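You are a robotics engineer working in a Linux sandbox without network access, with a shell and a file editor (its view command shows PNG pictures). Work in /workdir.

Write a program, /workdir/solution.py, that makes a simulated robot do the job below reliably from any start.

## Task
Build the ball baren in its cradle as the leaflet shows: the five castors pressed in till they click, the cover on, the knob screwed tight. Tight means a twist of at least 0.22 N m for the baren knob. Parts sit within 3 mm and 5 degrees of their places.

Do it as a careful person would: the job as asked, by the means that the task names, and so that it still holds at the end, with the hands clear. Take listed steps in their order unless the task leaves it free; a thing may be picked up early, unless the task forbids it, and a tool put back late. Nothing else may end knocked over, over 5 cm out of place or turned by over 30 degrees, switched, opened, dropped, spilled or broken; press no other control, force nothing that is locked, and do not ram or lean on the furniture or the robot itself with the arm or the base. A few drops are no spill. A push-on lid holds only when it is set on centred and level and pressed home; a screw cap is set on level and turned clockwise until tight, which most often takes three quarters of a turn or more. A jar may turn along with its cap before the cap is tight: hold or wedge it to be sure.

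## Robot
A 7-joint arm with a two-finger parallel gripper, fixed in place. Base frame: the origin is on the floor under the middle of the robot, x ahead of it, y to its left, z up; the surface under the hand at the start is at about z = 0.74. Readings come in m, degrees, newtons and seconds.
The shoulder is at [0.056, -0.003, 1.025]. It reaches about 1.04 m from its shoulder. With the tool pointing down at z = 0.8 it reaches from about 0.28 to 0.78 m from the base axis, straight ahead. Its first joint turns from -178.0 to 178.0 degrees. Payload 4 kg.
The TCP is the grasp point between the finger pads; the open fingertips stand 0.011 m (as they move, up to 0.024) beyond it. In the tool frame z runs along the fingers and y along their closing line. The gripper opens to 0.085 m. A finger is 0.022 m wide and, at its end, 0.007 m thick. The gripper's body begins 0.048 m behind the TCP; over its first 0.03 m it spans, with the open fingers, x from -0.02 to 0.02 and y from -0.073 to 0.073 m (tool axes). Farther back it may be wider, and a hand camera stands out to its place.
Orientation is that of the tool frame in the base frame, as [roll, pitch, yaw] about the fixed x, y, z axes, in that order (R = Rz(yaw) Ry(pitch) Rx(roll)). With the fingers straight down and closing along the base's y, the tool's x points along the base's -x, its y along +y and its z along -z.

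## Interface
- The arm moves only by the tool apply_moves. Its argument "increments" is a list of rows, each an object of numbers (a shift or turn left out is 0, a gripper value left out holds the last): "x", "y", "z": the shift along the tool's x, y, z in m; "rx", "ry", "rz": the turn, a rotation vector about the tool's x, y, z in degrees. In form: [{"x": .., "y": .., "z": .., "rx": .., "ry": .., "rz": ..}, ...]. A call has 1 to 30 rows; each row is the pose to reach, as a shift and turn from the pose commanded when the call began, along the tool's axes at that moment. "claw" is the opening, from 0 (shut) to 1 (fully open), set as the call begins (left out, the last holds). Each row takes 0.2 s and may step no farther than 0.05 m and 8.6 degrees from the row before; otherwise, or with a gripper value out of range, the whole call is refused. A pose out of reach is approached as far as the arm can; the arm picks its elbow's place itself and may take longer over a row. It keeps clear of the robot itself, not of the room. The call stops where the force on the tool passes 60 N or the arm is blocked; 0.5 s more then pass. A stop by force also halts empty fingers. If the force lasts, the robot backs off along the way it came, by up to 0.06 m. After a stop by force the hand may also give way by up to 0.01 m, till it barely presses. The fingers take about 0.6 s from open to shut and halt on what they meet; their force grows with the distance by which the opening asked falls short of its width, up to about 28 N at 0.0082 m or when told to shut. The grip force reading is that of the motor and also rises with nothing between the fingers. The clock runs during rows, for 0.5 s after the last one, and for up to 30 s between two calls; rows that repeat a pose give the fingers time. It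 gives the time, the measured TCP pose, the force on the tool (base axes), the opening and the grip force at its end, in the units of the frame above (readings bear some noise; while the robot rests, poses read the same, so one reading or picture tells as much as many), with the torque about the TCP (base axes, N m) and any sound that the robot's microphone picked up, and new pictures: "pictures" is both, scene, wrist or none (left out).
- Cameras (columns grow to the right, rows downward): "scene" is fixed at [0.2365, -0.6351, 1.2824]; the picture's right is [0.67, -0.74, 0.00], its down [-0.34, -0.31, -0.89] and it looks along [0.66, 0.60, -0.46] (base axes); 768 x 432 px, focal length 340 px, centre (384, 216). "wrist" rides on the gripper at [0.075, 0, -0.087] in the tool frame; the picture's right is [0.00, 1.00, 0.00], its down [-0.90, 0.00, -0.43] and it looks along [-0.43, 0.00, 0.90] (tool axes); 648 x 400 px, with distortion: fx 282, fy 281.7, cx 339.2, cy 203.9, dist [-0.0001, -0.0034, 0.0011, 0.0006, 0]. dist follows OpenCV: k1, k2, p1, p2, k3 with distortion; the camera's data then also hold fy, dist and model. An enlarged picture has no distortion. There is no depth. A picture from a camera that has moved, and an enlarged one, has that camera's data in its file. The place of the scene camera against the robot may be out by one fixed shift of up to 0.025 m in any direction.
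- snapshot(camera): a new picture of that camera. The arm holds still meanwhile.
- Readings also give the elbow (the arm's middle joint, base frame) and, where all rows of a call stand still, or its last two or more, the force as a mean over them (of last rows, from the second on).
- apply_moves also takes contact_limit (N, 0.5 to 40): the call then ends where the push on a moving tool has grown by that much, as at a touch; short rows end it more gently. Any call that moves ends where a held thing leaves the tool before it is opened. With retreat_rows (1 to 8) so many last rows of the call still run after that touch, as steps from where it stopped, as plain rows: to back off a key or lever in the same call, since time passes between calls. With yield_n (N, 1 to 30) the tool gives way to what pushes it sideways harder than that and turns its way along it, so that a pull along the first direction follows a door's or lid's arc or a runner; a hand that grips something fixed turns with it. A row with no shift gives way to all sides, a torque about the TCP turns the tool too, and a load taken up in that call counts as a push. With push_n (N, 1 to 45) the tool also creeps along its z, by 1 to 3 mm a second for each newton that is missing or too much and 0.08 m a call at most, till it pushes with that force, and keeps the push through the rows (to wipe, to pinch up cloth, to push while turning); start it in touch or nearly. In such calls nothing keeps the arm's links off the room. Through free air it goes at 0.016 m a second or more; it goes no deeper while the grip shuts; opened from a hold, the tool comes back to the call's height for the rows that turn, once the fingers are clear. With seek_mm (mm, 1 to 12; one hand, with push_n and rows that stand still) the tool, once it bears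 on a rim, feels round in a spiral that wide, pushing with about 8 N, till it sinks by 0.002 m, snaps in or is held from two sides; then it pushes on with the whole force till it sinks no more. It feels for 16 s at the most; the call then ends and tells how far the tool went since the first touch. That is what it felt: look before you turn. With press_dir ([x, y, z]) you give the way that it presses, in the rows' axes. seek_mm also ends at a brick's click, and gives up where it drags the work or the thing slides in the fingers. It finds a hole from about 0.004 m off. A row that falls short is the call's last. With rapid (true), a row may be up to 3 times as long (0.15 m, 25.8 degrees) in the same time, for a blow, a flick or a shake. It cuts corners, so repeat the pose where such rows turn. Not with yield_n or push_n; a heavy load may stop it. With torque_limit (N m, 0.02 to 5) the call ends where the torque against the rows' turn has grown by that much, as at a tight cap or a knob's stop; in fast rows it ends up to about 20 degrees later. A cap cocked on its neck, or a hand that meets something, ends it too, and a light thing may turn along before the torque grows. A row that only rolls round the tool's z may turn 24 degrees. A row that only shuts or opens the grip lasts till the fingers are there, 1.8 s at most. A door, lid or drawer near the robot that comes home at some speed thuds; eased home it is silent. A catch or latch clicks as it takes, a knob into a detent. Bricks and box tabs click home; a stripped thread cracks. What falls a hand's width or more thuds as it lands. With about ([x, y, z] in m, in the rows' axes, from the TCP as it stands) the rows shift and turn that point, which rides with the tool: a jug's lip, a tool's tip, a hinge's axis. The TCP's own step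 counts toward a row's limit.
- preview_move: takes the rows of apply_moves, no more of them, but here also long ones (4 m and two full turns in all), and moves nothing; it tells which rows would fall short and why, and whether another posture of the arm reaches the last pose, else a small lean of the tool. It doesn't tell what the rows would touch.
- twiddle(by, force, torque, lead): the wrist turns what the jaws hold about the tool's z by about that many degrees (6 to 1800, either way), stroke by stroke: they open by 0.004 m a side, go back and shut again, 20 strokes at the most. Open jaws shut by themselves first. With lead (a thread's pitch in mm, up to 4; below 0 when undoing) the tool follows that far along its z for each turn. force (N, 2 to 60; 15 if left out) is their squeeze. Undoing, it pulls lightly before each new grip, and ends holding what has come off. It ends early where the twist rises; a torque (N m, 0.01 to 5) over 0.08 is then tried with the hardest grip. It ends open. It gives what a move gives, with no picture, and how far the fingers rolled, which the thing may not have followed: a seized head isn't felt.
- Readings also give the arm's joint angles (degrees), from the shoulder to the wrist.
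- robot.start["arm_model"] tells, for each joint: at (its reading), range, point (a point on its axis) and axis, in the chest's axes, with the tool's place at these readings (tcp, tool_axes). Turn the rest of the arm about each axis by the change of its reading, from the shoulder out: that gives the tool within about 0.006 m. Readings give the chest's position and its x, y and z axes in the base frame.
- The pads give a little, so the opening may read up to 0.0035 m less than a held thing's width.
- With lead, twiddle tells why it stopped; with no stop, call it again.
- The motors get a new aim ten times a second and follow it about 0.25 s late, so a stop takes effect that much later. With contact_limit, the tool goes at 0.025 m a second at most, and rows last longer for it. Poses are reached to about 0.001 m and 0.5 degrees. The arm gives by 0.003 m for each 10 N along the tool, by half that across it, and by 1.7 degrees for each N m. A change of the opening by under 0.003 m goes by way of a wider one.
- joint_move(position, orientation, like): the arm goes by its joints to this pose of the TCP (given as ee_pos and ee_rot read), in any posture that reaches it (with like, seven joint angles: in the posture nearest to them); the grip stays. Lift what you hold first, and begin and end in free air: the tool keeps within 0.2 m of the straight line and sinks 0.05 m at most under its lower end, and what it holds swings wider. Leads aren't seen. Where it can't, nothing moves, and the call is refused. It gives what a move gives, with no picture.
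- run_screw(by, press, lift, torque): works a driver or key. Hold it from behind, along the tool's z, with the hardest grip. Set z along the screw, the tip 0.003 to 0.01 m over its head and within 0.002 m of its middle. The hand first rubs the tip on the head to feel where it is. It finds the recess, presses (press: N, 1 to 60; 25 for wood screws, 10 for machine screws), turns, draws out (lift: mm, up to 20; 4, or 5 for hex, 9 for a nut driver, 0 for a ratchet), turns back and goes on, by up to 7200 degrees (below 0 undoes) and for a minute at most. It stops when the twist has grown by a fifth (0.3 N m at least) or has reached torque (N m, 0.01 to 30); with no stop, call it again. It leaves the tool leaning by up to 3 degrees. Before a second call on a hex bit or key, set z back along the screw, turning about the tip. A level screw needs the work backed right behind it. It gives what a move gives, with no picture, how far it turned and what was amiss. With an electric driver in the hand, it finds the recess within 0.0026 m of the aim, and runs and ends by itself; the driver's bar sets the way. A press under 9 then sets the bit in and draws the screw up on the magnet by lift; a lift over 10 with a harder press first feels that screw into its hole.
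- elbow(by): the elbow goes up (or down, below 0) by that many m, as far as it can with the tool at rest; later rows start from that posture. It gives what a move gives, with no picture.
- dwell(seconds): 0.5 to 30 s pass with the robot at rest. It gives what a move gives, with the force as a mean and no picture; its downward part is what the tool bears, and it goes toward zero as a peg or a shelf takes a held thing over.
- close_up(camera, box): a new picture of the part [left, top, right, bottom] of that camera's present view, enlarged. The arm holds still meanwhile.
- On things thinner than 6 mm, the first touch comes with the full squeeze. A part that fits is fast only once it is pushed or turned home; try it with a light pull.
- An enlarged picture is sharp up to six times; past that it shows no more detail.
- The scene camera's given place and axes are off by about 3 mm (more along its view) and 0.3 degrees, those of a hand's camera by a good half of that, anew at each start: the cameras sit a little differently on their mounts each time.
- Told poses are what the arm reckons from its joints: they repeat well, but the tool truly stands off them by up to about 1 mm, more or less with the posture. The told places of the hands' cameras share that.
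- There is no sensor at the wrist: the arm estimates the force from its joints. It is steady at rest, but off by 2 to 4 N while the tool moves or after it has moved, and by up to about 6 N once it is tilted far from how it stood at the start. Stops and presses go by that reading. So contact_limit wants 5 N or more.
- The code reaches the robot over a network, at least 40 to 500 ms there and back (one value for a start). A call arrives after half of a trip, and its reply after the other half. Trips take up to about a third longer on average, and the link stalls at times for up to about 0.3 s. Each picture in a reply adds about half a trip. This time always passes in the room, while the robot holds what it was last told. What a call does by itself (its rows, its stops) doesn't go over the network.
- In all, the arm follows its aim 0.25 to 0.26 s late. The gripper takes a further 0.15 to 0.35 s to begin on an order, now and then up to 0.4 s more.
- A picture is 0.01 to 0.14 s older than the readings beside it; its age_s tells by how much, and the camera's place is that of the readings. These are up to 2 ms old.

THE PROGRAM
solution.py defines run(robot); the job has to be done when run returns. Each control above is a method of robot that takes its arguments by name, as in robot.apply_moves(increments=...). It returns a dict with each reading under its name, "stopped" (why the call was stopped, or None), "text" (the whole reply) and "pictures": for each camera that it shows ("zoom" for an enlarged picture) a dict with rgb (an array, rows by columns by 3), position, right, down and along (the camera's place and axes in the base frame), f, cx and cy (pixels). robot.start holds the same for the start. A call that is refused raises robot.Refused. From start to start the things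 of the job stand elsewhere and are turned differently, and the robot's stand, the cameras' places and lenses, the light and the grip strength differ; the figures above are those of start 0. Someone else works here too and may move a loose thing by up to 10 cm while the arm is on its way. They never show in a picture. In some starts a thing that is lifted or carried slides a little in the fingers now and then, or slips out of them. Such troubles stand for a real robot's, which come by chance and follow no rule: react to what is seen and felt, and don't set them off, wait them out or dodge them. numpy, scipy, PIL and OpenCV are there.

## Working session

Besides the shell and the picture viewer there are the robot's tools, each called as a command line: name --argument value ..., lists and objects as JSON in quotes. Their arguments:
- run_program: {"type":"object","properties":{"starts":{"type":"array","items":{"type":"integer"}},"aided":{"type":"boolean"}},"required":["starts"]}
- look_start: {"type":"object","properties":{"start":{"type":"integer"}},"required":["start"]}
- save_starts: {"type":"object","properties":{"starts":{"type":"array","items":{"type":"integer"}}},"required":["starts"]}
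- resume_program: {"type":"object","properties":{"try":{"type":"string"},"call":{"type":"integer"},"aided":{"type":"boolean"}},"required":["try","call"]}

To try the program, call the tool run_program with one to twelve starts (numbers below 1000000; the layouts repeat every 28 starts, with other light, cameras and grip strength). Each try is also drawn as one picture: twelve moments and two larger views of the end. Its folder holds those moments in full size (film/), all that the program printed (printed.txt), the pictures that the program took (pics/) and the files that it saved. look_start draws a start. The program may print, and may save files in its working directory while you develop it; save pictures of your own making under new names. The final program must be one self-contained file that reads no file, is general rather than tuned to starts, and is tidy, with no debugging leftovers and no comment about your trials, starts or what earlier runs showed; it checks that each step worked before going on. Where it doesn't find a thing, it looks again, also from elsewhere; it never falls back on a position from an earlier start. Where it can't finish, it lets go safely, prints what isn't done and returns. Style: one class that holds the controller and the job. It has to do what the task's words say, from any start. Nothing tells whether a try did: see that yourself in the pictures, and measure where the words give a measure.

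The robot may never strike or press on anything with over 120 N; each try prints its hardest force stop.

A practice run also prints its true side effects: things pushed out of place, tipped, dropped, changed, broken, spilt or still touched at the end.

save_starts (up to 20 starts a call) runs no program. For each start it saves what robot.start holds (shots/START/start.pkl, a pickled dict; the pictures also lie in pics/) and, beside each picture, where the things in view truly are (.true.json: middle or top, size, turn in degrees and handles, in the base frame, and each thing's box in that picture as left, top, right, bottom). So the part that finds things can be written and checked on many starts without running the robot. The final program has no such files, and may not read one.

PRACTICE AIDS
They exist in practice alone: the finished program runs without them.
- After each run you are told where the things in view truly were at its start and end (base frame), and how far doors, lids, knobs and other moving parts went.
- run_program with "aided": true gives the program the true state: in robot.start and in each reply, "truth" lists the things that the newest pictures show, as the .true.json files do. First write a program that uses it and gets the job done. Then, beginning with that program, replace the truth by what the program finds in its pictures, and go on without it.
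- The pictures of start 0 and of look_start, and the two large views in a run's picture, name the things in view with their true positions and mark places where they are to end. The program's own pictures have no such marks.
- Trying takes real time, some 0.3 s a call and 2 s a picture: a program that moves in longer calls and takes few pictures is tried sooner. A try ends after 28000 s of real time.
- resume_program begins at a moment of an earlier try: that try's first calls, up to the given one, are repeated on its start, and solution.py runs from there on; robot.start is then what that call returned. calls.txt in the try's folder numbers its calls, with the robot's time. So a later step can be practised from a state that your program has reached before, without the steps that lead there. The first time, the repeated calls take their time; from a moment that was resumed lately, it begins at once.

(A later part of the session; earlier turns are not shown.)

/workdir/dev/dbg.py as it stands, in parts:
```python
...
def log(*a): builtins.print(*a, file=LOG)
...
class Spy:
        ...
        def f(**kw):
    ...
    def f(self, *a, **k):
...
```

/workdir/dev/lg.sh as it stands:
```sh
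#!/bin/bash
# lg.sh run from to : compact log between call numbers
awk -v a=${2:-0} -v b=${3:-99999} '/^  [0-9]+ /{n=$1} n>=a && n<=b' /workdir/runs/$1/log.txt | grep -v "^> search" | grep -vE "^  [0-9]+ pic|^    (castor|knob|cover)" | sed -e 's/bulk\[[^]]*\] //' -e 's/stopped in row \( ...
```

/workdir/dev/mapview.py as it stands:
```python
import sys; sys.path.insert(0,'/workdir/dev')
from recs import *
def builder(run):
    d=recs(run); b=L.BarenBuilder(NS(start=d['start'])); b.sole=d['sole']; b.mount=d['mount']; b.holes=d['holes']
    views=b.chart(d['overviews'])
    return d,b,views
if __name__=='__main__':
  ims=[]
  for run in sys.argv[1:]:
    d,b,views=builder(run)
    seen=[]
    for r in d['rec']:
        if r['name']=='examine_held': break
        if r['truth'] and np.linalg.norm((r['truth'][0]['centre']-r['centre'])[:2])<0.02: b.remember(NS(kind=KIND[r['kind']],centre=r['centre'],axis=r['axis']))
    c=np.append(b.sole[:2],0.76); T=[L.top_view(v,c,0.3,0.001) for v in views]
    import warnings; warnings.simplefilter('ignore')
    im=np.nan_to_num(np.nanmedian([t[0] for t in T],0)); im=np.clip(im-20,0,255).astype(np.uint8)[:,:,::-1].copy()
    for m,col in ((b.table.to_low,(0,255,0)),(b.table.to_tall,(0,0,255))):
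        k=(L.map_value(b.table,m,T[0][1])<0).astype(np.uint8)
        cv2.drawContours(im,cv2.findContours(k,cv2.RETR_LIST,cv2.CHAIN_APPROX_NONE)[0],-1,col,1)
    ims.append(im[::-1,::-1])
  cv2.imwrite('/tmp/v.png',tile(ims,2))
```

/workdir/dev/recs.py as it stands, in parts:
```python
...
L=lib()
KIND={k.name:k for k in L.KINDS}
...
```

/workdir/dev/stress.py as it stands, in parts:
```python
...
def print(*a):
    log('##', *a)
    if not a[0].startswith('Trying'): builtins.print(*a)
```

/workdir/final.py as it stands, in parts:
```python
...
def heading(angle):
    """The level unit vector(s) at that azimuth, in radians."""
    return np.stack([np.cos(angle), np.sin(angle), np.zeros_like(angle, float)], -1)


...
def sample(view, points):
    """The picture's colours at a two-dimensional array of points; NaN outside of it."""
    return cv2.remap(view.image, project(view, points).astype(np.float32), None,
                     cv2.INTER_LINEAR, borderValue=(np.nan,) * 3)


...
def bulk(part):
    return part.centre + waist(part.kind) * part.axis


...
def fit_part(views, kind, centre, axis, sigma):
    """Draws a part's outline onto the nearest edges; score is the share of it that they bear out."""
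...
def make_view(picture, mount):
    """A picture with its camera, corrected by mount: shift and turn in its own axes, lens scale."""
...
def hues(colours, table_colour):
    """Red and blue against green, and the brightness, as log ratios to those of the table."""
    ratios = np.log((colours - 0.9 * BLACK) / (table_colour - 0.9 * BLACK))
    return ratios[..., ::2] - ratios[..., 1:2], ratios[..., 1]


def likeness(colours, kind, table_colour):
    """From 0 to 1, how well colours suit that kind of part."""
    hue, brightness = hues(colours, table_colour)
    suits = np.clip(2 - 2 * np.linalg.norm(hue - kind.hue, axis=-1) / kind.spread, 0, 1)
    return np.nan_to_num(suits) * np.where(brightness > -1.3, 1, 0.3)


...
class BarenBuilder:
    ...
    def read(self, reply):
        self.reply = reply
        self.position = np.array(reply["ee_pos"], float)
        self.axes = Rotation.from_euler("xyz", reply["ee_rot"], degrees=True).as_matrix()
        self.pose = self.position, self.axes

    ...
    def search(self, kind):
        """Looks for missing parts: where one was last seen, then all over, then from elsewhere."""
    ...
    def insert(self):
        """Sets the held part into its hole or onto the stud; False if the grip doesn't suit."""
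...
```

```bash
cd /workdir && echo == 69; W=130 dev/lg.sh 019_start69 235 330 | grep -E "^##|->|truth|^> " | head -50
```

```text
== 69
> insert call 237
> examine_held call 239
   truth [0.521, 0.348, 0.801] 0 tool [0.0004 0.0002 0.0270]
## Trying again: the castor needs another grip.
> set_down call 241
> pick castor call 246
> examine castor c[0.3580 0.2743 0.7524] a[0.96 -0.00 0.27] s1.00 call 249
   truth [0.351, 0.275, 0.751] 74 tool [0.0415 -0.0053 0.1148]
   -> castor c[0.3597 0.2738 0.7523] a[0.96 0.01 0.27] s0.68
## Trying again: the castor slipped out of the fingers.
> examine castor c[0.3746 0.2687 0.7531] a[0.94 -0.21 0.28] s0.63 call 265
   truth [0.367, 0.271, 0.751] 74 tool [0.0363 -0.0005 0.1882]
   -> castor c[0.3746 0.2683 0.7531] a[0.94 -0.21 0.28] s0.82
> pick castor call 266
> examine castor c[0.3746 0.2683 0.7531] a[0.94 -0.21 0.28] s0.82 call 269
   truth [0.367, 0.271, 0.751] 74 tool [0.0363 -0.0005 0.0825]
## Trying again: the castor isn't where it was.
> examine castor c[0.3743 0.2683 0.7531] a[0.94 -0.19 0.28] s0.57 call 276
   truth [0.367, 0.271, 0.751] 74 tool [0.0369 -0.0016 0.1922]
   -> castor c[0.3748 0.2680 0.7531] a[0.94 -0.21 0.28] s0.80
> pick castor call 277
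> examine castor c[0.3748 0.2680 0.7531] a[0.94 -0.21 0.28] s0.80 call 280
   truth [0.367, 0.271, 0.751] 74 tool [0.0284 -0.0010 0.0857]
## Trying again: the castor isn't where it was.
> examine castor c[0.3745 0.2683 0.7531] a[0.94 -0.19 0.28] s0.59 call 287
   truth [0.367, 0.271, 0.751] 74 tool [0.0382 -0.0006 0.1876]
   -> castor c[0.3747 0.2680 0.7531] a[0.94 -0.21 0.28] s0.81
> pick castor call 288
> examine castor c[0.3747 0.2680 0.7531] a[0.94 -0.21 0.28] s0.81 call 291
   truth [0.367, 0.271, 0.751] 74 tool [0.0440 -0.0012 0.0777]
## Trying again: the castor isn't where it was.
> examine castor c[0.3746 0.2683 0.7531] a[0.94 -0.20 0.28] s0.61 call 298
   truth [0.367, 0.271, 0.751] 74 tool [0.0372 -0.0005 0.1885]
   -> castor c[0.3746 0.2682 0.7531] a[0.94 -0.21 0.28] s0.77
> pick castor call 299
> examine castor c[0.3746 0.2682 0.7531] a[0.94 -0.21 0.28] s0.77 call 302
   truth [0.367, 0.271, 0.751] 74 tool [0.0436 -0.0017 0.0772]
## Trying again: the castor isn't where it was.
> examine castor c[0.3746 0.2679 0.7531] a[0.93 -0.23 0.28] s0.59 call 309
   truth [0.367, 0.271, 0.751] 74 tool [0.0361 -0.0027 0.1923]
   -> castor c[0.3748 0.2680 0.7531] a[0.94 -0.21 0.28] s0.81
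> pick castor call 310
> examine castor c[0.3748 0.2680 0.7531] a[0.94 -0.21 0.28] s0.81 call 313
   truth [0.367, 0.271, 0.751] 74 tool [0.0449 -0.0009 0.0772]
## Trying again: the castor isn't where it was.
> examine castor c[0.3743 0.2684 0.7531] a[0.94 -0.18 0.28] s0.59 call 320
   truth [0.367, 0.271, 0.751] 74 tool [0.0373 -0.0013 0.1926]
   -> castor c[0.3745 0.2678 0.7531] a[0.94 -0.21 0.27] s0.78
> pick castor call 321
> examine castor c[0.3745 0.2678 0.7531] a[0.94 -0.21 0.27] s0.78 call 324
```

```bash
cd /workdir && cat dev/recs.py; cat > /tmp/c1.py <<'EOF'
import sys; sys.path.insert(0,'/workdir/dev')
from mapview import *
import glob,os
rows=[]
for run in sys.argv[1:]:
    d,b,v=builder(run)
    for r in d['rec']:
        if r['name']!='examine' or not r['truth']: continue
        k=KIND[r['kind']]; p=NS(kind=k,centre=r['centre'],axis=r['axis'])
        off=np.linalg.norm((L.bulk(p)-r['truth'][0]['centre'])[:2])
        view=L.make_view(r['pic'],r['mount']); f=L.fit_part([view],k,p.centre,p.axis,L.FREE)
        rings = np.arange(0.3, 0.8, 0.15)[:, None, None] * L.heading(np.arange(16) * np.pi / 8)
        col=L.sample(view, L.bulk(f) + k.size * rings @ view.axes.T)
        like=np.mean(L.likeness(col,k,b.table_colour)); h,br=L.hues(col,b.table_colour)
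        if (off<0.004 and (like<0.45 or f.score<0.6)) or (off>0.02): print(run,r['call'],k.name,'off %.3f'%off,'tilt',r['truth'][0]['tilt'],'s%.2f like %.2f'%(f.score,like),np.nanmedian(h,(0,1)).round(2),np.nanmedian(br).round(2))
EOF
python3 /tmp/c1.py 019_start{56,57,58,60,61,62,63,64,65,69} 2>&1 | tail -90; python3 dev/recs.py 019_start69 269 280 291 302
```

```text
import sys, pickle, numpy as np, cv2
sys.path.insert(0,'/workdir/dev')
from util import *
from types import SimpleNamespace as NS
L=lib()
KIND={k.name:k for k in L.KINDS}
def recs(run): return pickle.load(open(f'/workdir/runs/{run}/rec.pkl','rb'))
def view_of(r):
    v=L.make_view(r['pic'],r['mount'])
    if r['name']=='examine_held':
        p,a=r['pose']; v=NS(image=v.image,f=v.f,centre=v.centre,position=(v.position-p)@a,axes=a.T@v.axes)
    return v
def crop(v,im,pt,half):
    u=L.project(v,pt); h=int(half*v.f/np.linalg.norm(pt-v.position))
    return cv2.getRectSubPix(im,(2*h,2*h),(float(u[0]),float(u[1])))
if __name__=='__main__':
    d=recs(sys.argv[1]); ims=[];labs=[]
    for r in d['rec']:
        if r['call'] in map(int,sys.argv[2:]):
            v=view_of(r); p=NS(kind=KIND[r['kind']],centre=r['centre'],axis=r['axis'])
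            ims.append(crop(v,draw(L,v,p),L.bulk(p),0.012+1.4*p.kind.size)); labs.append(f"{r['name']} {r['call']}")
    print([r['call'] for r in d['rec']])
    cv2.imwrite('/tmp/v.png',tile(ims,4,(300,300),labs))
019_start56 416 cover off 0.069 tilt 30 s0.68 like 0.20 [ 0.06 -0.11] -0.19
019_start56 425 cover off 0.069 tilt 30 s0.59 like 0.19 [ 0.05 -0.09] -0.33
019_start56 429 cover off 0.069 tilt 30 s0.65 like 0.22 [ 0.04 -0.08] -0.14
019_start56 435 cover off 0.061 tilt 30 s0.66 like 0.31 [ 0.04 -0.13] -0.16
019_start56 455 cover off 0.059 tilt 30 s0.59 like 0.35 [ 0.03 -0.13] -0.35
019_start56 461 cover off 0.069 tilt 30 s0.68 like 0.20 [ 0.06 -0.12] -0.23
019_start56 467 cover off 0.064 tilt 30 s0.71 like 0.28 [ 0.05 -0.12] -0.12
019_start56 526 cover off 0.065 tilt 30 s0.65 like 0.24 [ 0.06 -0.1 ] -0.3
019_start56 537 cover off 0.066 tilt 27 s0.58 like 0.30 [-0.08 -0.09] -0.19
019_start60 297 castor off 0.003 tilt 74 s0.56 like 0.51 [-0.04  0.08] -0.23
019_start60 340 cover off 0.071 tilt 22 s0.45 like 0.13 [ 0.06 -0.05] -0.15
019_start61 323 knob off 0.001 tilt 49 s0.54 like 0.58 [0.92 0.08] -1.3
019_start61 533 knob off 0.022 tilt 90 s0.26 like 0.45 [0.36 0.02] -0.31
019_start62 284 castor off 0.001 tilt 74 s0.81 like 0.18 [-0.  0.] -0.18
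019_start62 295 castor off 0.001 tilt 74 s0.84 like 0.11 [-0.02  0.02] -0.22
019_start62 306 castor off 0.001 tilt 74 s0.82 like 0.10 [-0.02  0.02] -0.23
019_start62 540 knob off 0.032 tilt 0 s0.64 like 0.04 [-0.64 -0.13] -0.4
019_start63 263 castor off 0.345 tilt 74 s0.46 like 0.05 [-0.02  0.03] -1.73
019_start63 311 castor off 0.427 tilt 0 s0.33 like 0.00 [-0.55 -0.16] -1.11
019_start63 314 castor off 0.457 tilt 0 s0.29 like 0.00 [ 0.06 -0.12] -1.17
019_start63 317 castor off 0.429 tilt 0 s0.19 like 0.38 [0.01 0.02] -0.49
019_start63 320 castor off 0.467 tilt 0 s0.31 like 0.00 [ 0.06 -0.13] -1.26
019_start63 326 castor off 0.413 tilt 0 s0.36 like 0.00 [-0.65 -0.23] -0.87
019_start63 329 castor off 0.494 tilt 0 s0.22 like 0.00 [0.01 0.01] -0.81
019_start63 335 castor off 0.320 tilt 0 s0.19 like 0.35 [-0.02  0.08] -0.4
019_start63 400 castor off 0.446 tilt 0 s0.18 like 0.00 [-0.    0.02] -0.6
019_start63 504 castor off 0.423 tilt 0 s0.12 like 0.82 [-0.05  0.12] -0.17
019_start63 508 castor off 0.425 tilt 0 s0.29 like 0.00 [ 0.04 -0.06] -1.15
019_start63 511 castor off 0.393 tilt 0 s0.28 like 0.16 [ 0.06 -0.04] -0.54
019_start63 518 castor off 0.415 tilt 0 s0.40 like 0.01 [-0.65 -0.22] -0.92
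019_start63 522 castor off 0.494 tilt 0 s0.24 like 0.00 [0.01 0.01] -0.82
019_start63 529 castor off 0.324 tilt 0 s0.28 like 0.40 [-0.02  0.08] -0.34
019_start63 588 castor off 0.442 tilt 0 s0.17 like 0.00 [-0.    0.02] -0.61
019_start63 631 castor off 0.522 tilt 0 s0.39 like 0.24 [-0.06  0.12] -1.6
019_start63 634 castor off 0.517 tilt 0 s0.44 like 1.00 [-0.12  0.25] -1.25
019_start63 671 castor off 0.441 tilt 0 s0.20 like 0.00 [-0.    0.02] -0.65
019_start63 700 castor off 0.471 tilt 0 s0.43 like 0.08 [-0.03  0.06] -1.75
019_start63 751 castor off 0.429 tilt 0 s0.11 like 0.91 [-0.05  0.12] -0.12
019_start63 754 castor off 0.461 tilt 0 s0.29 like 0.00 [ 0.06 -0.13] -1.23
019_start63 757 castor off 0.413 tilt 0 s0.38 like 0.00 [-0.66 -0.24] -1.02
019_start63 763 castor off 0.415 tilt 0 s0.35 like 0.01 [-0.63 -0.22] -0.85
019_start63 766 castor off 0.496 tilt 0 s0.30 like 0.22 [0.   0.02] -0.84
019_start63 772 castor off 0.322 tilt 0 s0.18 like 0.38 [-0.02  0.08] -0.33
019_start63 781 castor off 0.414 tilt 0 s0.39 like 0.00 [-0.65 -0.24] -0.94
019_start63 796 castor off 0.441 tilt 0 s0.17 like 0.00 [-0.    0.02] -0.62
019_start63 842 castor off 0.499 tilt 0 s0.41 like 0.23 [-0.04  0.1 ] -1.64
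019_start63 893 castor off 0.425 tilt 0 s0.28 like 0.00 [ 0.03 -0.04] -1.1
019_start63 896 castor off 0.421 tilt 0 s0.23 like 0.01 [ 0.05 -0.04] -0.43
019_start63 899 castor off 0.399 tilt 0 s0.22 like 0.00 [ 0.06 -0.04] -0.44
019_start63 905 castor off 0.414 tilt 0 s0.43 like 0.00 [-0.65 -0.23] -0.96
019_start63 908 castor off 0.485 tilt 0 s0.17 like 0.00 [0.01 0.02] -0.64
019_start63 914 castor off 0.320 tilt 0 s0.16 like 0.37 [-0.02  0.08] -0.39
019_start63 923 castor off 0.444 tilt 0 s0.33 like 0.00 [-0.55 -0.15] -1.05
019_start63 938 castor off 0.443 tilt 0 s0.18 like 0.00 [-0.    0.02] -0.65
019_start63 985 castor off 0.474 tilt 0 s0.37 like 0.10 [-0.03  0.06] -1.75
019_start63 1036 castor off 0.446 tilt 0 s0.30 like 0.00 [ 0.07 -0.12] -1.28
019_start63 1039 castor off 0.429 tilt 0 s0.10 like 0.91 [-0.05  0.12] -0.13
019_start63 1042 castor off 0.412 tilt 0 s0.39 like 0.00 [-0.66 -0.24] -0.99
019_start63 1048 castor off 0.413 tilt 0 s0.34 like 0.10 [ 0.05 -0.04] -0.57
019_start63 1051 castor off 0.495 tilt 0 s0.20 like 0.00 [0.01 0.01] -0.83
019_start63 1057 castor off 0.315 tilt 0 s0.19 like 0.32 [-0.02  0.08] -0.35
019_start64 237 castor off 0.000 tilt 74 s0.89 like 0.25 [-0.01  0.01] -0.29
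019_start65 281 castor off 0.003 tilt 74 s0.29 like 0.42 [-0.03  0.07] -0.25
019_start65 287 castor off 0.002 tilt 74 s0.79 like 0.42 [-0.03  0.07] -0.25
019_start69 77 castor off 0.000 tilt 0 s0.59 like 1.00 [-0.1   0.21] -0.21
019_start69 231 castor off 0.001 tilt 74 s0.69 like 0.27 [0.04 0.14] -1.33
019_start69 253 castor off 0.001 tilt 74 s0.50 like 0.63 [-0.05  0.13] -0.43
019_start69 270 castor off 0.001 tilt 74 s0.82 like 0.13 [-0.    0.01] -0.41
019_start69 281 castor off 0.001 tilt 74 s0.86 like 0.18 [-0.    0.01] -0.4
019_start69 292 castor off 0.001 tilt 74 s0.88 like 0.11 [-0.    0.04] -0.38
019_start69 303 castor off 0.001 tilt 74 s0.89 like 0.11 [0.   0.04] -0.46
019_start69 314 castor off 0.001 tilt 74 s0.89 like 0.11 [0.   0.04] -0.41
019_start69 325 castor off 0.002 tilt 74 s0.80 like 0.12 [-0.    0.02] -0.38
019_start69 336 castor off 0.001 tilt 74 s0.85 like 0.18 [-0.    0.01] -0.37
019_start69 347 castor off 0.001 tilt 74 s0.85 like 0.18 [-0.    0.01] -0.3
019_start69 358 castor off 0.001 tilt 74 s0.88 like 0.11 [0.   0.04] -0.51
019_start69 369 castor off 0.001 tilt 74 s0.83 like 0.14 [-0.    0.01] -0.38
019_start69 380 castor off 0.002 tilt 74 s0.84 like 0.10 [0.   0.03] -0.35
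019_start69 391 castor off 0.001 tilt 74 s0.80 like 0.12 [-0.    0.01] -0.41
019_start69 402 castor off 0.001 tilt 74 s0.89 like 0.11 [0.   0.04] -0.35
019_start69 413 castor off 0.001 tilt 74 s0.89 like 0.10 [0.   0.04] -0.43
019_start69 424 castor off 0.002 tilt 74 s0.86 like 0.18 [-0.    0.01] -0.38
019_start69 435 castor off 0.001 tilt 74 s0.81 like 0.12 [-0.    0.02] -0.42
019_start69 446 castor off 0.001 tilt 74 s0.89 like 0.11 [-0.    0.04] -0.45
019_start69 457 castor off 0.001 tilt 74 s0.82 like 0.13 [-0.    0.02] -0.4
019_start69 468 castor off 0.001 tilt 74 s0.85 like 0.14 [-0.    0.02] -0.49
019_start69 479 castor off 0.001 tilt 74 s0.86 like 0.19 [-0.    0.01] -0.42
019_start69 490 castor off 0.001 tilt 74 s0.80 like 0.13 [0.   0.02] -0.34
019_start69 501 castor off 0.001 tilt 74 s0.86 like 0.20 [-0.    0.01] -0.4
019_start69 565 cover off 0.054 tilt 16 s0.63 like 0.45 [-0.1  -0.09] -0.24
[62, 65, 68, 71, 74, 77, 80, 84, 99, 106, 125, 132, 140, 156, 166, 181, 189, 206, 216, 231, 240, 253, 266, 270, 277, 281, 288, 292, 299, 303, 310, 314, 321, 325, 332, 336, 343, 347, 354, 358, 365, 369, 376, 380, 387, 391, 398, 402, 409, 413, 420, 424, 431, 435, 442, 446, 453, 457, 464, 468, 475, 479, 486, 490, 497, 501, 509, 529, 542, 546, 565, 572, 580, 595, 603]Traceback (most recent call last):
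  File "/workdir/dev/recs.py", line 23, in <module>
    cv2.imwrite('/tmp/v.png',tile(ims,4,(300,300),labs))
                             ~~~~^^^^^^^^^^^^^^^^^^^^^^
  File "/workdir/dev/util.py", line 44, in tile
    h=max(i.shape[0] for i in ims);w=max(i.shape[1] for i in ims)
ValueError: max() iterable argument is empty
```

View /tmp/v.png

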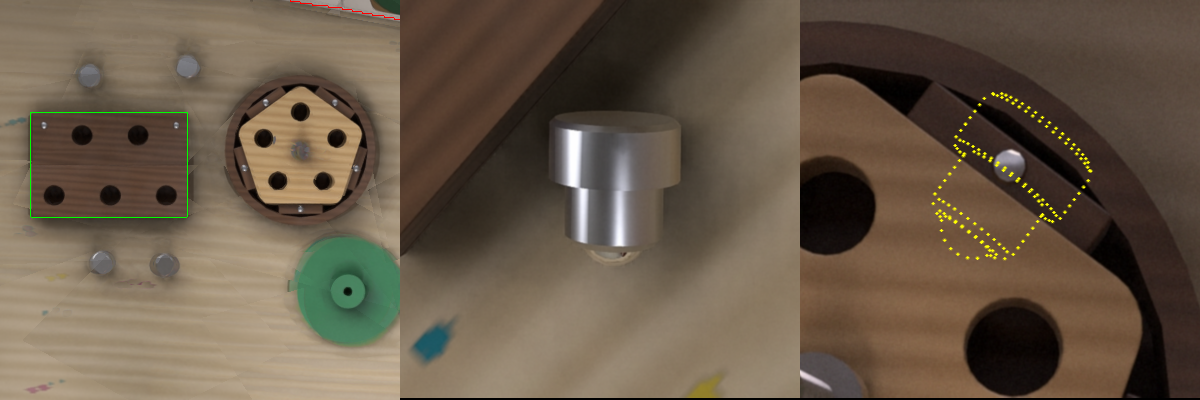

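```bash
cd /workdir && python3 dev/recs.py 019_start69 270 281 292 303 >/dev/null; cp /tmp/v.png /tmp/v1.png; python3 dev/recs.py 019_start56 416 435 526 537 >/dev/null; cp /tmp/v.png /tmp/v2.png;  python3 dev/recs.py 019_start62 540 | tail -1; python3 -c "
import cv2,numpy as np
cv2.imwrite('/tmp/v.png',np.vstack([cv2.imread('/tmp/v1.png'),cv2.imread('/tmp/v2.png')]))"; W=130 dev/lg.sh 019_start56 395 570 | grep -E "^##|->|truth" | head -70
```

```text
[63, 66, 69, 72, 75, 78, 81, 85, 103, 107, 115, 129, 137, 151, 159, 175, 192, 196, 204, 219, 238, 242, 258, 262, 278, 284, 291, 295, 302, 306, 314, 318, 327, 342, 361, 368, 376, 391, 413, 417, 425, 500, 507, 526, 533, 537, 540, 549]
   truth [0.587, -0.032, 0.778] 30 tool [-0.0073 0.0549 0.0648]
## Trying again: the cover isn't where it was.
   truth [0.587, -0.032, 0.778] 30 tool [0.0033 -0.0628 0.2031]
   -> cover c[0.6027 -0.0977 0.7941] a[0.01 -0.00 1.00] s0.63
   truth [0.587, -0.032, 0.778] 30 tool [-0.0527 -0.0408 0.1050]
## Trying again: the cover isn't where it was.
   truth [0.587, -0.032, 0.778] 30 tool [0.0110 -0.0633 0.1661]
   truth [0.587, -0.032, 0.778] 30 tool [0.0030 -0.0635 0.2111]
   -> cover c[0.6011 -0.0992 0.7929] a[-0.03 0.02 1.00] s0.63
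   truth [0.587, -0.032, 0.778] 30 tool [-0.0285 -0.0651 0.1034]
## Trying again: the cover isn't where it was.
   truth [0.587, -0.032, 0.778] 30 tool [0.0170 -0.0585 0.1673]
   truth [0.587, -0.032, 0.778] 30 tool [0.0299 -0.0004 0.2149]
   -> cover c[0.5826 -0.0317 0.7926] a[-0.19 0.05 0.98] s0.71
   truth [0.587, -0.032, 0.778] 30 tool [0.0234 -0.0563 0.1403]
   -> cover c[0.5937 -0.0907 0.7918] a[0.00 0.04 1.00] s0.63
## Trying again: the cover lies otherwise than was thought.
   truth [0.587, -0.032, 0.778] 30 tool [-0.0681 -0.0211 0.0925]
## Trying again: the cover isn't where it was.
   truth [0.587, -0.032, 0.778] 30 tool [0.0106 -0.0639 0.1696]
   truth [0.587, -0.032, 0.778] 30 tool [0.0106 -0.0578 0.1667]
   truth [0.587, -0.032, 0.778] 30 tool [0.0313 0.0009 0.2047]
   -> cover c[0.5864 -0.0318 0.7924] a[0.03 0.06 1.00] s0.68
   truth [0.587, -0.032, 0.778] 30 tool [0.0363 -0.0004 0.1538]
   -> cover c[0.5868 -0.0316 0.7911] a[0.02 0.14 0.99] s0.67
## Trying again: the fingers didn't get the cover squarely.
   truth [0.587, -0.032, 0.778] 30 tool [0.0294 0.0008 0.2044]
   -> cover c[0.5866 -0.0317 0.7902] a[0.03 0.10 0.99] s0.68
   truth [0.587, -0.032, 0.778] 30 tool [0.0100 -0.0085 0.1003]
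## Trying again: the cover isn't where it was.
   truth [0.587, -0.032, 0.778] 30 tool [0.0313 -0.0165 0.2050]
   -> cover c[0.5856 -0.0451 0.7877] a[-0.01 0.03 1.00] s0.69
   truth [0.587, -0.032, 0.778] 30 tool [0.0125 -0.0567 0.1316]
   -> cover c[0.6069 -0.0941 0.7925] a[0.07 -0.02 1.00] s0.68
## Trying again: the cover lies otherwise than was thought.
   truth [0.587, -0.032, 0.778] 30 tool [0.0072 -0.0581 0.1404]
   -> cover c[0.6087 -0.0950 0.7931] a[0.09 0.05 1.00] s0.66
## Trying again: the fingers met something on their way to the cover.
   truth [0.586, -0.033, 0.778] 27 tool [0.0079 -0.0681 0.2145]
   -> cover c[0.5920 -0.1007 0.7968] a[0.04 0.00 1.00] s0.70
## Trying again: the cover had to be drawn into the open.
   truth [0.582, -0.035, 0.778] 24 tool [0.0311 0.0006 0.2049]
   -> cover c[0.5821 -0.0344 0.7840] a[-0.04 0.19 0.98] s0.72
   truth [0.582, -0.035, 0.778] 24 tool [0.0425 0.0002 0.1469]
   -> cover c[0.5814 -0.0338 0.7799] a[-0.12 0.39 0.91] s0.95
## Trying again: the cover lies otherwise than was thought.
   truth [0.582, -0.035, 0.778] 24 tool [0.0441 0.0005 0.1329]
   -> cover c[0.5814 -0.0340 0.7797] a[-0.12 0.39 0.91] s0.95
```

View /tmp/v.png

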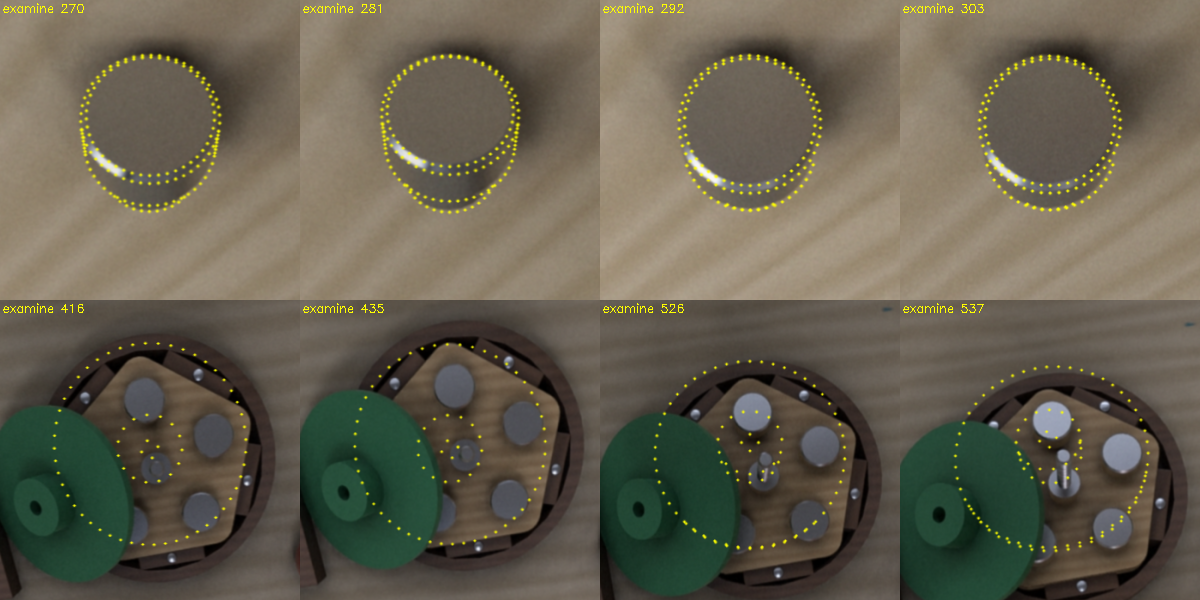

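```bash
cd /workdir && python3 dev/recs.py 019_start62 417 425 500 507 526 533 537 540 >/dev/null;  W=150 dev/lg.sh 019_start62 414 560 | grep -E "^##|->|truth|twidd" | head -70
```

```text
   truth [0.677, 0.122, 0.756] 0 tool [0.0007 0.0018 0.0883]
   -> knob c[0.6765 0.1222 0.7570] a[0.00 0.00 1.00] s0.93
   truth [0.526, 0.386, 0.841] 0 tool [-0.0004 -0.0003 0.0186]
  435 twiddle by=720 force=20 torqu=0.3 lead=1.25 t869.4 p[0.5272 0.3851 0.8325] F[0 0 1] Mz0.06 o0.0681 j[53 53 29 68 -26 65 -135] fingers rolled: 72
  436 twiddle by=720 force=20 torqu=0.3 lead=1.25 t930.1 p[0.5271 0.3855 0.8307] F[-0 -1 2] Mz0.06 o0.0667 j[53 52 28 69 -25 63 -136] fingers rolled: 
  437 twiddle by=720 force=20 torqu=0.3 lead=1.25 t996.7 p[0.5268 0.3844 0.8294] F[0 -1 2] Mz0.01 o0.0667 j[34 51 -11 68 9 60 2] fingers rolled: 608.0
## Trying again: the knob turns without getting tight.
   truth [0.527, 0.385, 0.816] 0 tool [0.0407 0.0045 0.1782]
   -> knob c[0.5300 0.3929 0.7819] a[0.75 0.66 0.01] s0.62
   truth [0.527, 0.385, 0.816] 0 tool [0.0340 -0.0011 0.1747]
   -> knob c[0.5332 0.3895 0.8087] a[0.99 0.13 -0.04] s0.65
## Trying again: the knob had to be drawn into the open.
   truth [0.527, 0.386, 0.816] 0 tool [0.0465 -0.0012 0.1804]
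   -> knob c[0.5234 0.3805 0.8054] a[0.79 0.61 0.02] s0.61
   truth [0.527, 0.386, 0.816] 0 tool [0.0562 0.0007 0.1234]
   -> knob c[0.5193 0.3817 0.8073] a[0.85 0.47 0.24] s0.65
## Trying again: the knob lies otherwise than was thought.
   truth [0.527, 0.386, 0.816] 0 tool [0.0012 -0.0097 0.0785]
   -> knob c[0.5038 0.3635 0.7625] a[-0.72 -0.69 -0.00] s0.62
## Trying again: the knob lies otherwise than was thought.
   truth [0.527, 0.386, 0.816] 0 tool [0.0779 -0.0030 0.1408]
## Trying again: the knob isn't where it was.
   truth [0.527, 0.386, 0.816] 0 tool [0.0382 -0.0001 0.1886]
   -> knob c[0.5260 0.3857 0.8174] a[0.06 0.05 1.00] s0.85
  556 twiddle by=720 force=20 torqu=0.3 lead=1.25 t1164.7 p[0.5275 0.3857 0.8339] F[-1 2 1] Mz0.07 o0.0672 j[30 53 -20 66 18 64 13] fingers rolled: 2.
```

View /tmp/v.png

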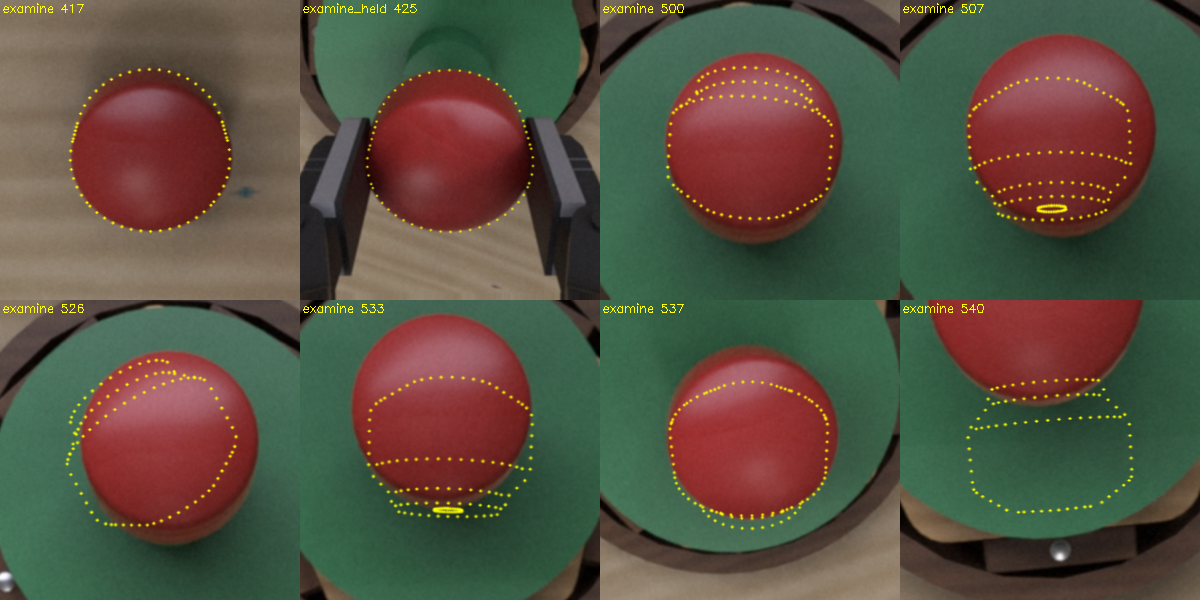

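```bash
cd /workdir && W=330 dev/lg.sh 019_start62 437 437; W=100 dev/lg.sh 019_start62 438 490 | awk '{print $1,$7,$8,$9,$10,$11,$12,$17,$18,$19}' | paste - - -; W=330 dev/lg.sh 019_start62 556 556;  W=100 dev/lg.sh 019_start62 557 580 | awk '{print $1,$7,$8,$9,$10,$11,$12,$17,$18,$19}' | paste - - -; for r in runs/017_* runs/019_*; do echo -n "$r: "; awk '/twiddle/{n=0; s=""; match($0,/fingers rolled: [-0-9.]+/); t=substr($0,RSTART+16,RLENGTH-16)} /apply_m incre=1 t/{ if(t!=""){match($0,/Mz[-0-9.]+/); s=s" "substr($0,RSTART+2,RLENGTH-2)}} END{print t":"s}' $r/log.txt | cut -c1-200; done
```

```text
  437 twiddle by=720 force=20 torqu=0.3 lead=1.25 t996.7 p[0.5268 0.3844 0.8294] F[0 -1 2] Mz0.01 o0.0667 j[34 51 -11 68 9 60 2] fingers rolled: 608.0 | strokes: 6 | stopped: the twist at the wrist rose to the torque asked for
438 F[-1 -0 1] Mz0.11 o0.0667 j[22 66 26] 	439 F[-1 -0 2] Mz0.14 o0.0667 j[22 66 26] 	440 F[0 -0 2] Mz0.11 o0.0667 j[22 66 25] 
441 F[1 -0 2] Mz0.13 o0.0667 j[22 66 24] 	442 0.8296] F[0 -1 1] Mz0.04 o0.0455 33 66 24]	443 F[1 -1 1] Mz0.07 o0.0455 j[22 66 24] 
444 F[1 -1 2] Mz0.08 o0.0455 j[22 66 24] 	445 F[1 -1 2] Mz0.12 o0.0455 j[22 66 23] 	446 F[1 -1 2] Mz0.12 o0.0455 j[22 65 23] 
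447 F[1 -0 3] Mz0.2 o0.0455 j[22 65 22] 	448 F[1 -0 3] Mz0.17 o0.0455 j[23 65 22] 	449 F[-0 0 3] Mz0.18 o0.0453 j[23 65 21] 
450 F[-0 0 3] Mz0.17 o0.0453 j[23 65 21] 	451 F[0 1 3] Mz0.14 o0.0453 j[23 65 20] 	452 F[0 -0 3] Mz0.03 o0.0453 j[23 65 19] 
453 F[1 -0 3] Mz0.01 o0.0453 j[23 65 19] 	454 F[1 -0 3] Mz0.08 o0.0449 j[23 65 18] 	455 F[0 -1 2] Mz0.1 o0.0449 j[23 65 18] 
456 F[0 -1 2] Mz0.07 o0.0449 j[23 65 17] 	457 F[0 -2 3] Mz0.1 o0.0449 j[23 65 17] 	458 F[2 -1 3] Mz0.21 o0.0449 j[23 65 17] 
459 F[2 -1 2] Mz0.31 o0.0444 j[23 65 16] 	460 F[1 -1 2] Mz0.39 o0.0444 j[23 65 16] 	461 F[2 -0 3] Mz0.39 o0.0444 j[23 65 15] 
462 F[1 0 3] Mz0.43 o0.0444 j[23 65 15] 	463 F[1 0 2] Mz0.49 o0.0444 j[23 65 14] 	464 F[0 -0 2] Mz0.49 o0.0449 j[23 65 14] 
465 F[0 -1 1] Mz0.48 o0.0449 j[24 65 13] 	466 F[1 -0 1] Mz0.45 o0.0449 j[24 65 13] 	467 F[1 -1 1] Mz0.49 o0.0449 j[24 65 12] 
468 F[1 -0 1] Mz0.49 o0.0449 j[24 65 12] 	469 F[1 -1 0] Mz0.48 o0.0453 j[24 64 11] 	470 F[1 -0 1] Mz0.48 o0.0453 j[24 64 11] 
471 F[1 -0 2] Mz0.47 o0.0453 j[24 64 10] 	472 F[0 0 2] Mz0.5 o0.0453 j[24 64 10] 	473 F[2 -1 0] Mz0.38 o0.0453 j[24 65 9] 
474 F[2 -0 1] Mz0.34 o0.0453 j[24 65 9] 	475 F[1 -0 1] Mz0.37 o0.0453 j[24 65 8] 	476 F[1 0 2] Mz0.36 o0.0455 j[24 64 7] 
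477 F[1 1 3] Mz0.24 o0.0455 j[24 64 7] 	478 F[1 0 3] Mz0.3 o0.0455 j[24 64 6] 	479 F[1 -0 4] Mz0.29 o0.0455 j[24 64 6] 
480 F[0 -1 4] Mz0.25 o0.0455 j[24 64 5] 	481 F[0 -0 4] Mz0.27 o0.0455 j[24 64 5] 	482 F[0 -0 3] Mz0.31 o0.0455 j[24 64 4] 
483 F[2 1 3] Mz0.33 o0.0455 j[24 64 4] 	484 F[1 -1 3] Mz0.31 o0.046 j[24 64 3] 	485 F[1 -1 2] Mz0.32 o0.046 j[25 64 3] 
486 F[1 -1 2] Mz0.31 o0.046 j[25 64 2] 	487 F[0 -1 1] Mz0.32 o0.046 j[25 64 2] 	488 0.8292] F[1 -0 2] Mz0.05 o0.058 28 64 1]
489 F[1 0 2] Mz0.01 o0.058 j[25 68 2] 	## without getting tight.      	490 F[0 1 1] Mz0.08 o0.058 j[25 74 4] 
  556 twiddle by=720 force=20 torqu=0.3 lead=1.25 t1164.7 p[0.5275 0.3857 0.8339] F[-1 2 1] Mz0.07 o0.0672 j[30 53 -20 66 18 64 13] fingers rolled: 2.0 | strokes: 2 | stopped: the twist at the wrist rose to the torque asked for
557 F[-2 -0 0] Mz0.02 o0.0672 j[19 71 38] 	558 F[-1 -1 2] Mz0.05 o0.0672 j[20 71 38] 	559 F[-1 -0 1] Mz0.12 o0.0672 j[20 71 37] 
560 F[-2 0 1] Mz0.13 o0.0672 j[20 71 37] 	561 0.8346] F[-2 -0 3] Mz0.22 o0.0444 42 72 37]	562 F[-2 0 3] Mz0.3 o0.0444 j[20 71 37] 
563 F[-1 0 3] Mz0.2 o0.0444 j[20 71 36] 	564 F[-1 -0 4] Mz0.23 o0.0444 j[20 71 36] 	565 F[-1 -0 3] Mz0.44 o0.0444 j[20 71 35] 
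566 F[-0 -0 4] Mz0.53 o0.0444 j[20 71 35] 	567 F[0 0 3] Mz0.53 o0.0444 j[20 71 34] 	568 0.8338] F[-1 -1 0] Mz0.07 o0.058 41 71 34]
569 F[-1 -0 -0] Mz0.02 o0.058 j[20 75 35] 	>         	570 0.8740] F[-1 0 0] Mz0.06 o0.0 40 76 35]
571 0.8740] F[0 1 1] Mz-0.04 o0.0 -0 68 58]	573 F[-0 0 1] Mz0.06 o0.0 j[48 68 -10] 	574 0.8562] F[2 0 4] Mz0.15 o0.0 -16 67 -9]
575 0.8562] F[2 0 4] Mz0.12 o0.0 -16 67 -9]	excess         	576 F[-0 0 0] Mz0.02 o0.0 j[48 70 -10] 
577 F[-1 -1 1] Mz0.06 o0.0 j[48 77 -11] 	578 0.9359] F[0 -1 1] Mz0.08 o0.0851 -14 77 -11]	580 F[2 0 1] Mz0.15 o0.0851 j[50 70 5] 
## its knob is tight.     		
runs/017_start16: :
runs/017_start33: 582.0:
runs/017_start34: 607.0:
runs/017_start35: 603.0:
runs/017_start37: 603.0:
runs/017_start41: 607.0:
runs/017_start46: 605.0:
runs/017_start47: 603.0:
runs/017_start49: 614.0:
runs/017_start50: 583.0:
runs/017_start52: 603.0:
runs/017_start55: 591.0:
runs/019_start56: 591.0:
runs/019_start57: 605.0:
runs/019_start58: 591.0:
runs/019_start60: 582.0:
runs/019_start61: :
runs/019_start62: 2.0:
runs/019_start63: :
runs/019_start64: 614.0:
runs/019_start65: 603.0:
runs/019_start69: 607.0:
```

```bash
cd /workdir && cat > dev/torq.py <<'EOF'
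import sys,re,numpy as np
for r in sys.argv[1:]:
    L=open(f'{r}/log.txt').read().split('\n'); idx=[i for i,l in enumerate(L) if ' twiddle ' in l and ' twiddle ' not in L[i+1]]
    for i in idx:
        M=[];O=[]
        for l in L[i+2:]:
            if 'claw=0.68' in l: break
            m=re.search(r'Mz([-0-9.]+) o([0-9.]+)',l)
            if m and 'claw' not in l: M.append(float(m[1])); O.append(float(m[2]))
        n=len(M)//3*3; M=np.reshape(M[:n],(-1,3)).mean(1); O=np.reshape(O[:n],(-1,3)).mean(1)
        print(r[5:],re.search(r'rolled: ([-0-9]+)',L[i])[1],'slack %.2f:'%M[0],' '.join('%.2f(%.1f)'%(m-M[0],o*1000) for m,o in zip(M[1:],O[1:])))
EOF
python3 dev/torq.py runs/017_* runs/019_*
```

```text
017_start33 582 slack 0.10: 0.07(45.5) 0.06(45.5) 0.06(45.2) -0.00(45.0) 0.03(44.8) 0.18(44.5) 0.36(44.4) 0.49(44.5)
017_start34 607 slack 0.11: 0.00(45.6) 0.10(45.6) 0.08(45.3) -0.03(45.0) -0.09(44.8) 0.10(44.6) 0.35(44.5) 0.41(44.7)
017_start35 603 slack 0.04: 0.14(45.6) 0.28(45.6) 0.24(45.6) 0.09(45.3) 0.05(45.0) 0.17(44.8) 0.44(44.5)
017_start37 603 slack 0.03: 0.01(45.6) 0.10(45.6) 0.12(45.6) -0.00(45.1) -0.05(45.0) 0.10(44.8) 0.31(44.3) 0.39(44.3)
017_start41 607 slack -0.15: 0.11(44.8) 0.23(44.8) 0.45(44.5)
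017_start46 605 slack -0.12: 0.00(44.8) 0.22(44.7) 0.42(44.5)
017_start47 603 slack -0.11: 0.20(45.6) 0.32(45.6) 0.19(45.6) 0.26(45.1) 0.12(44.9) 0.40(44.8)
017_start49 614 slack -0.02: 0.03(45.5) 0.15(45.5) 0.18(45.5) 0.14(45.2) 0.07(44.9) 0.16(44.7) 0.42(44.5)
017_start50 583 slack -0.04: 0.06(44.9) 0.34(44.9) 0.39(44.9)
017_start52 603 slack 0.16: 0.01(45.6) 0.10(45.6) 0.08(45.4) -0.02(45.1) 0.01(44.8) 0.36(44.8) 0.44(44.6)
017_start55 591 slack 0.06: 0.07(45.6) 0.19(45.6) 0.16(45.5) 0.13(45.2) 0.09(45.0) 0.25(44.9) 0.50(44.4)
019_start56 591 slack -0.07: 0.05(45.9) 0.11(45.6) 0.06(45.4) -0.00(45.0) 0.11(44.9) 0.32(44.9) 0.58(44.4)
019_start57 605 slack -0.17: 0.20(44.9) 0.51(44.9)
019_start58 591 slack -0.13: 0.12(45.4) 0.22(45.1) 0.02(45.0) 0.10(44.9) 0.17(44.4) 0.40(44.4)
019_start60 582 slack 0.06: 0.05(45.6) 0.04(45.3) -0.06(45.2) -0.06(44.9) -0.01(44.7) 0.08(44.4) 0.24(44.4) 0.25(44.9) 0.23(45.1) 0.32(45.2) 0.34(45.3) 0.46(45.6)
019_start62 608 slack 0.13: -0.04(45.5) 0.04(45.5) 0.04(45.3) -0.09(45.2) -0.04(44.9) 0.18(44.6) 0.31(44.4) 0.35(44.9) 0.36(45.0) 0.36(45.3) 0.24(45.3) 0.17(45.5) 0.14(45.5) 0.19(45.7) 0.19(46.0)
019_start62 2 slack 0.10: 0.14(44.4) 0.40(44.4)
019_start64 614 slack 0.01: 0.10(45.6) 0.26(45.6) 0.24(45.4) 0.10(45.1) 0.01(44.7) 0.14(44.6) 0.38(44.3)
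019_start65 603 slack 0.01: 0.07(45.9) 0.25(45.8) 0.21(45.6) 0.13(45.3) 0.05(45.0) 0.12(44.8) 0.30(44.6) 0.34(44.5) 0.45(44.5)
019_start69 607 slack 0.01: 0.09(44.9) 0.21(44.7) 0.49(44.4)
```

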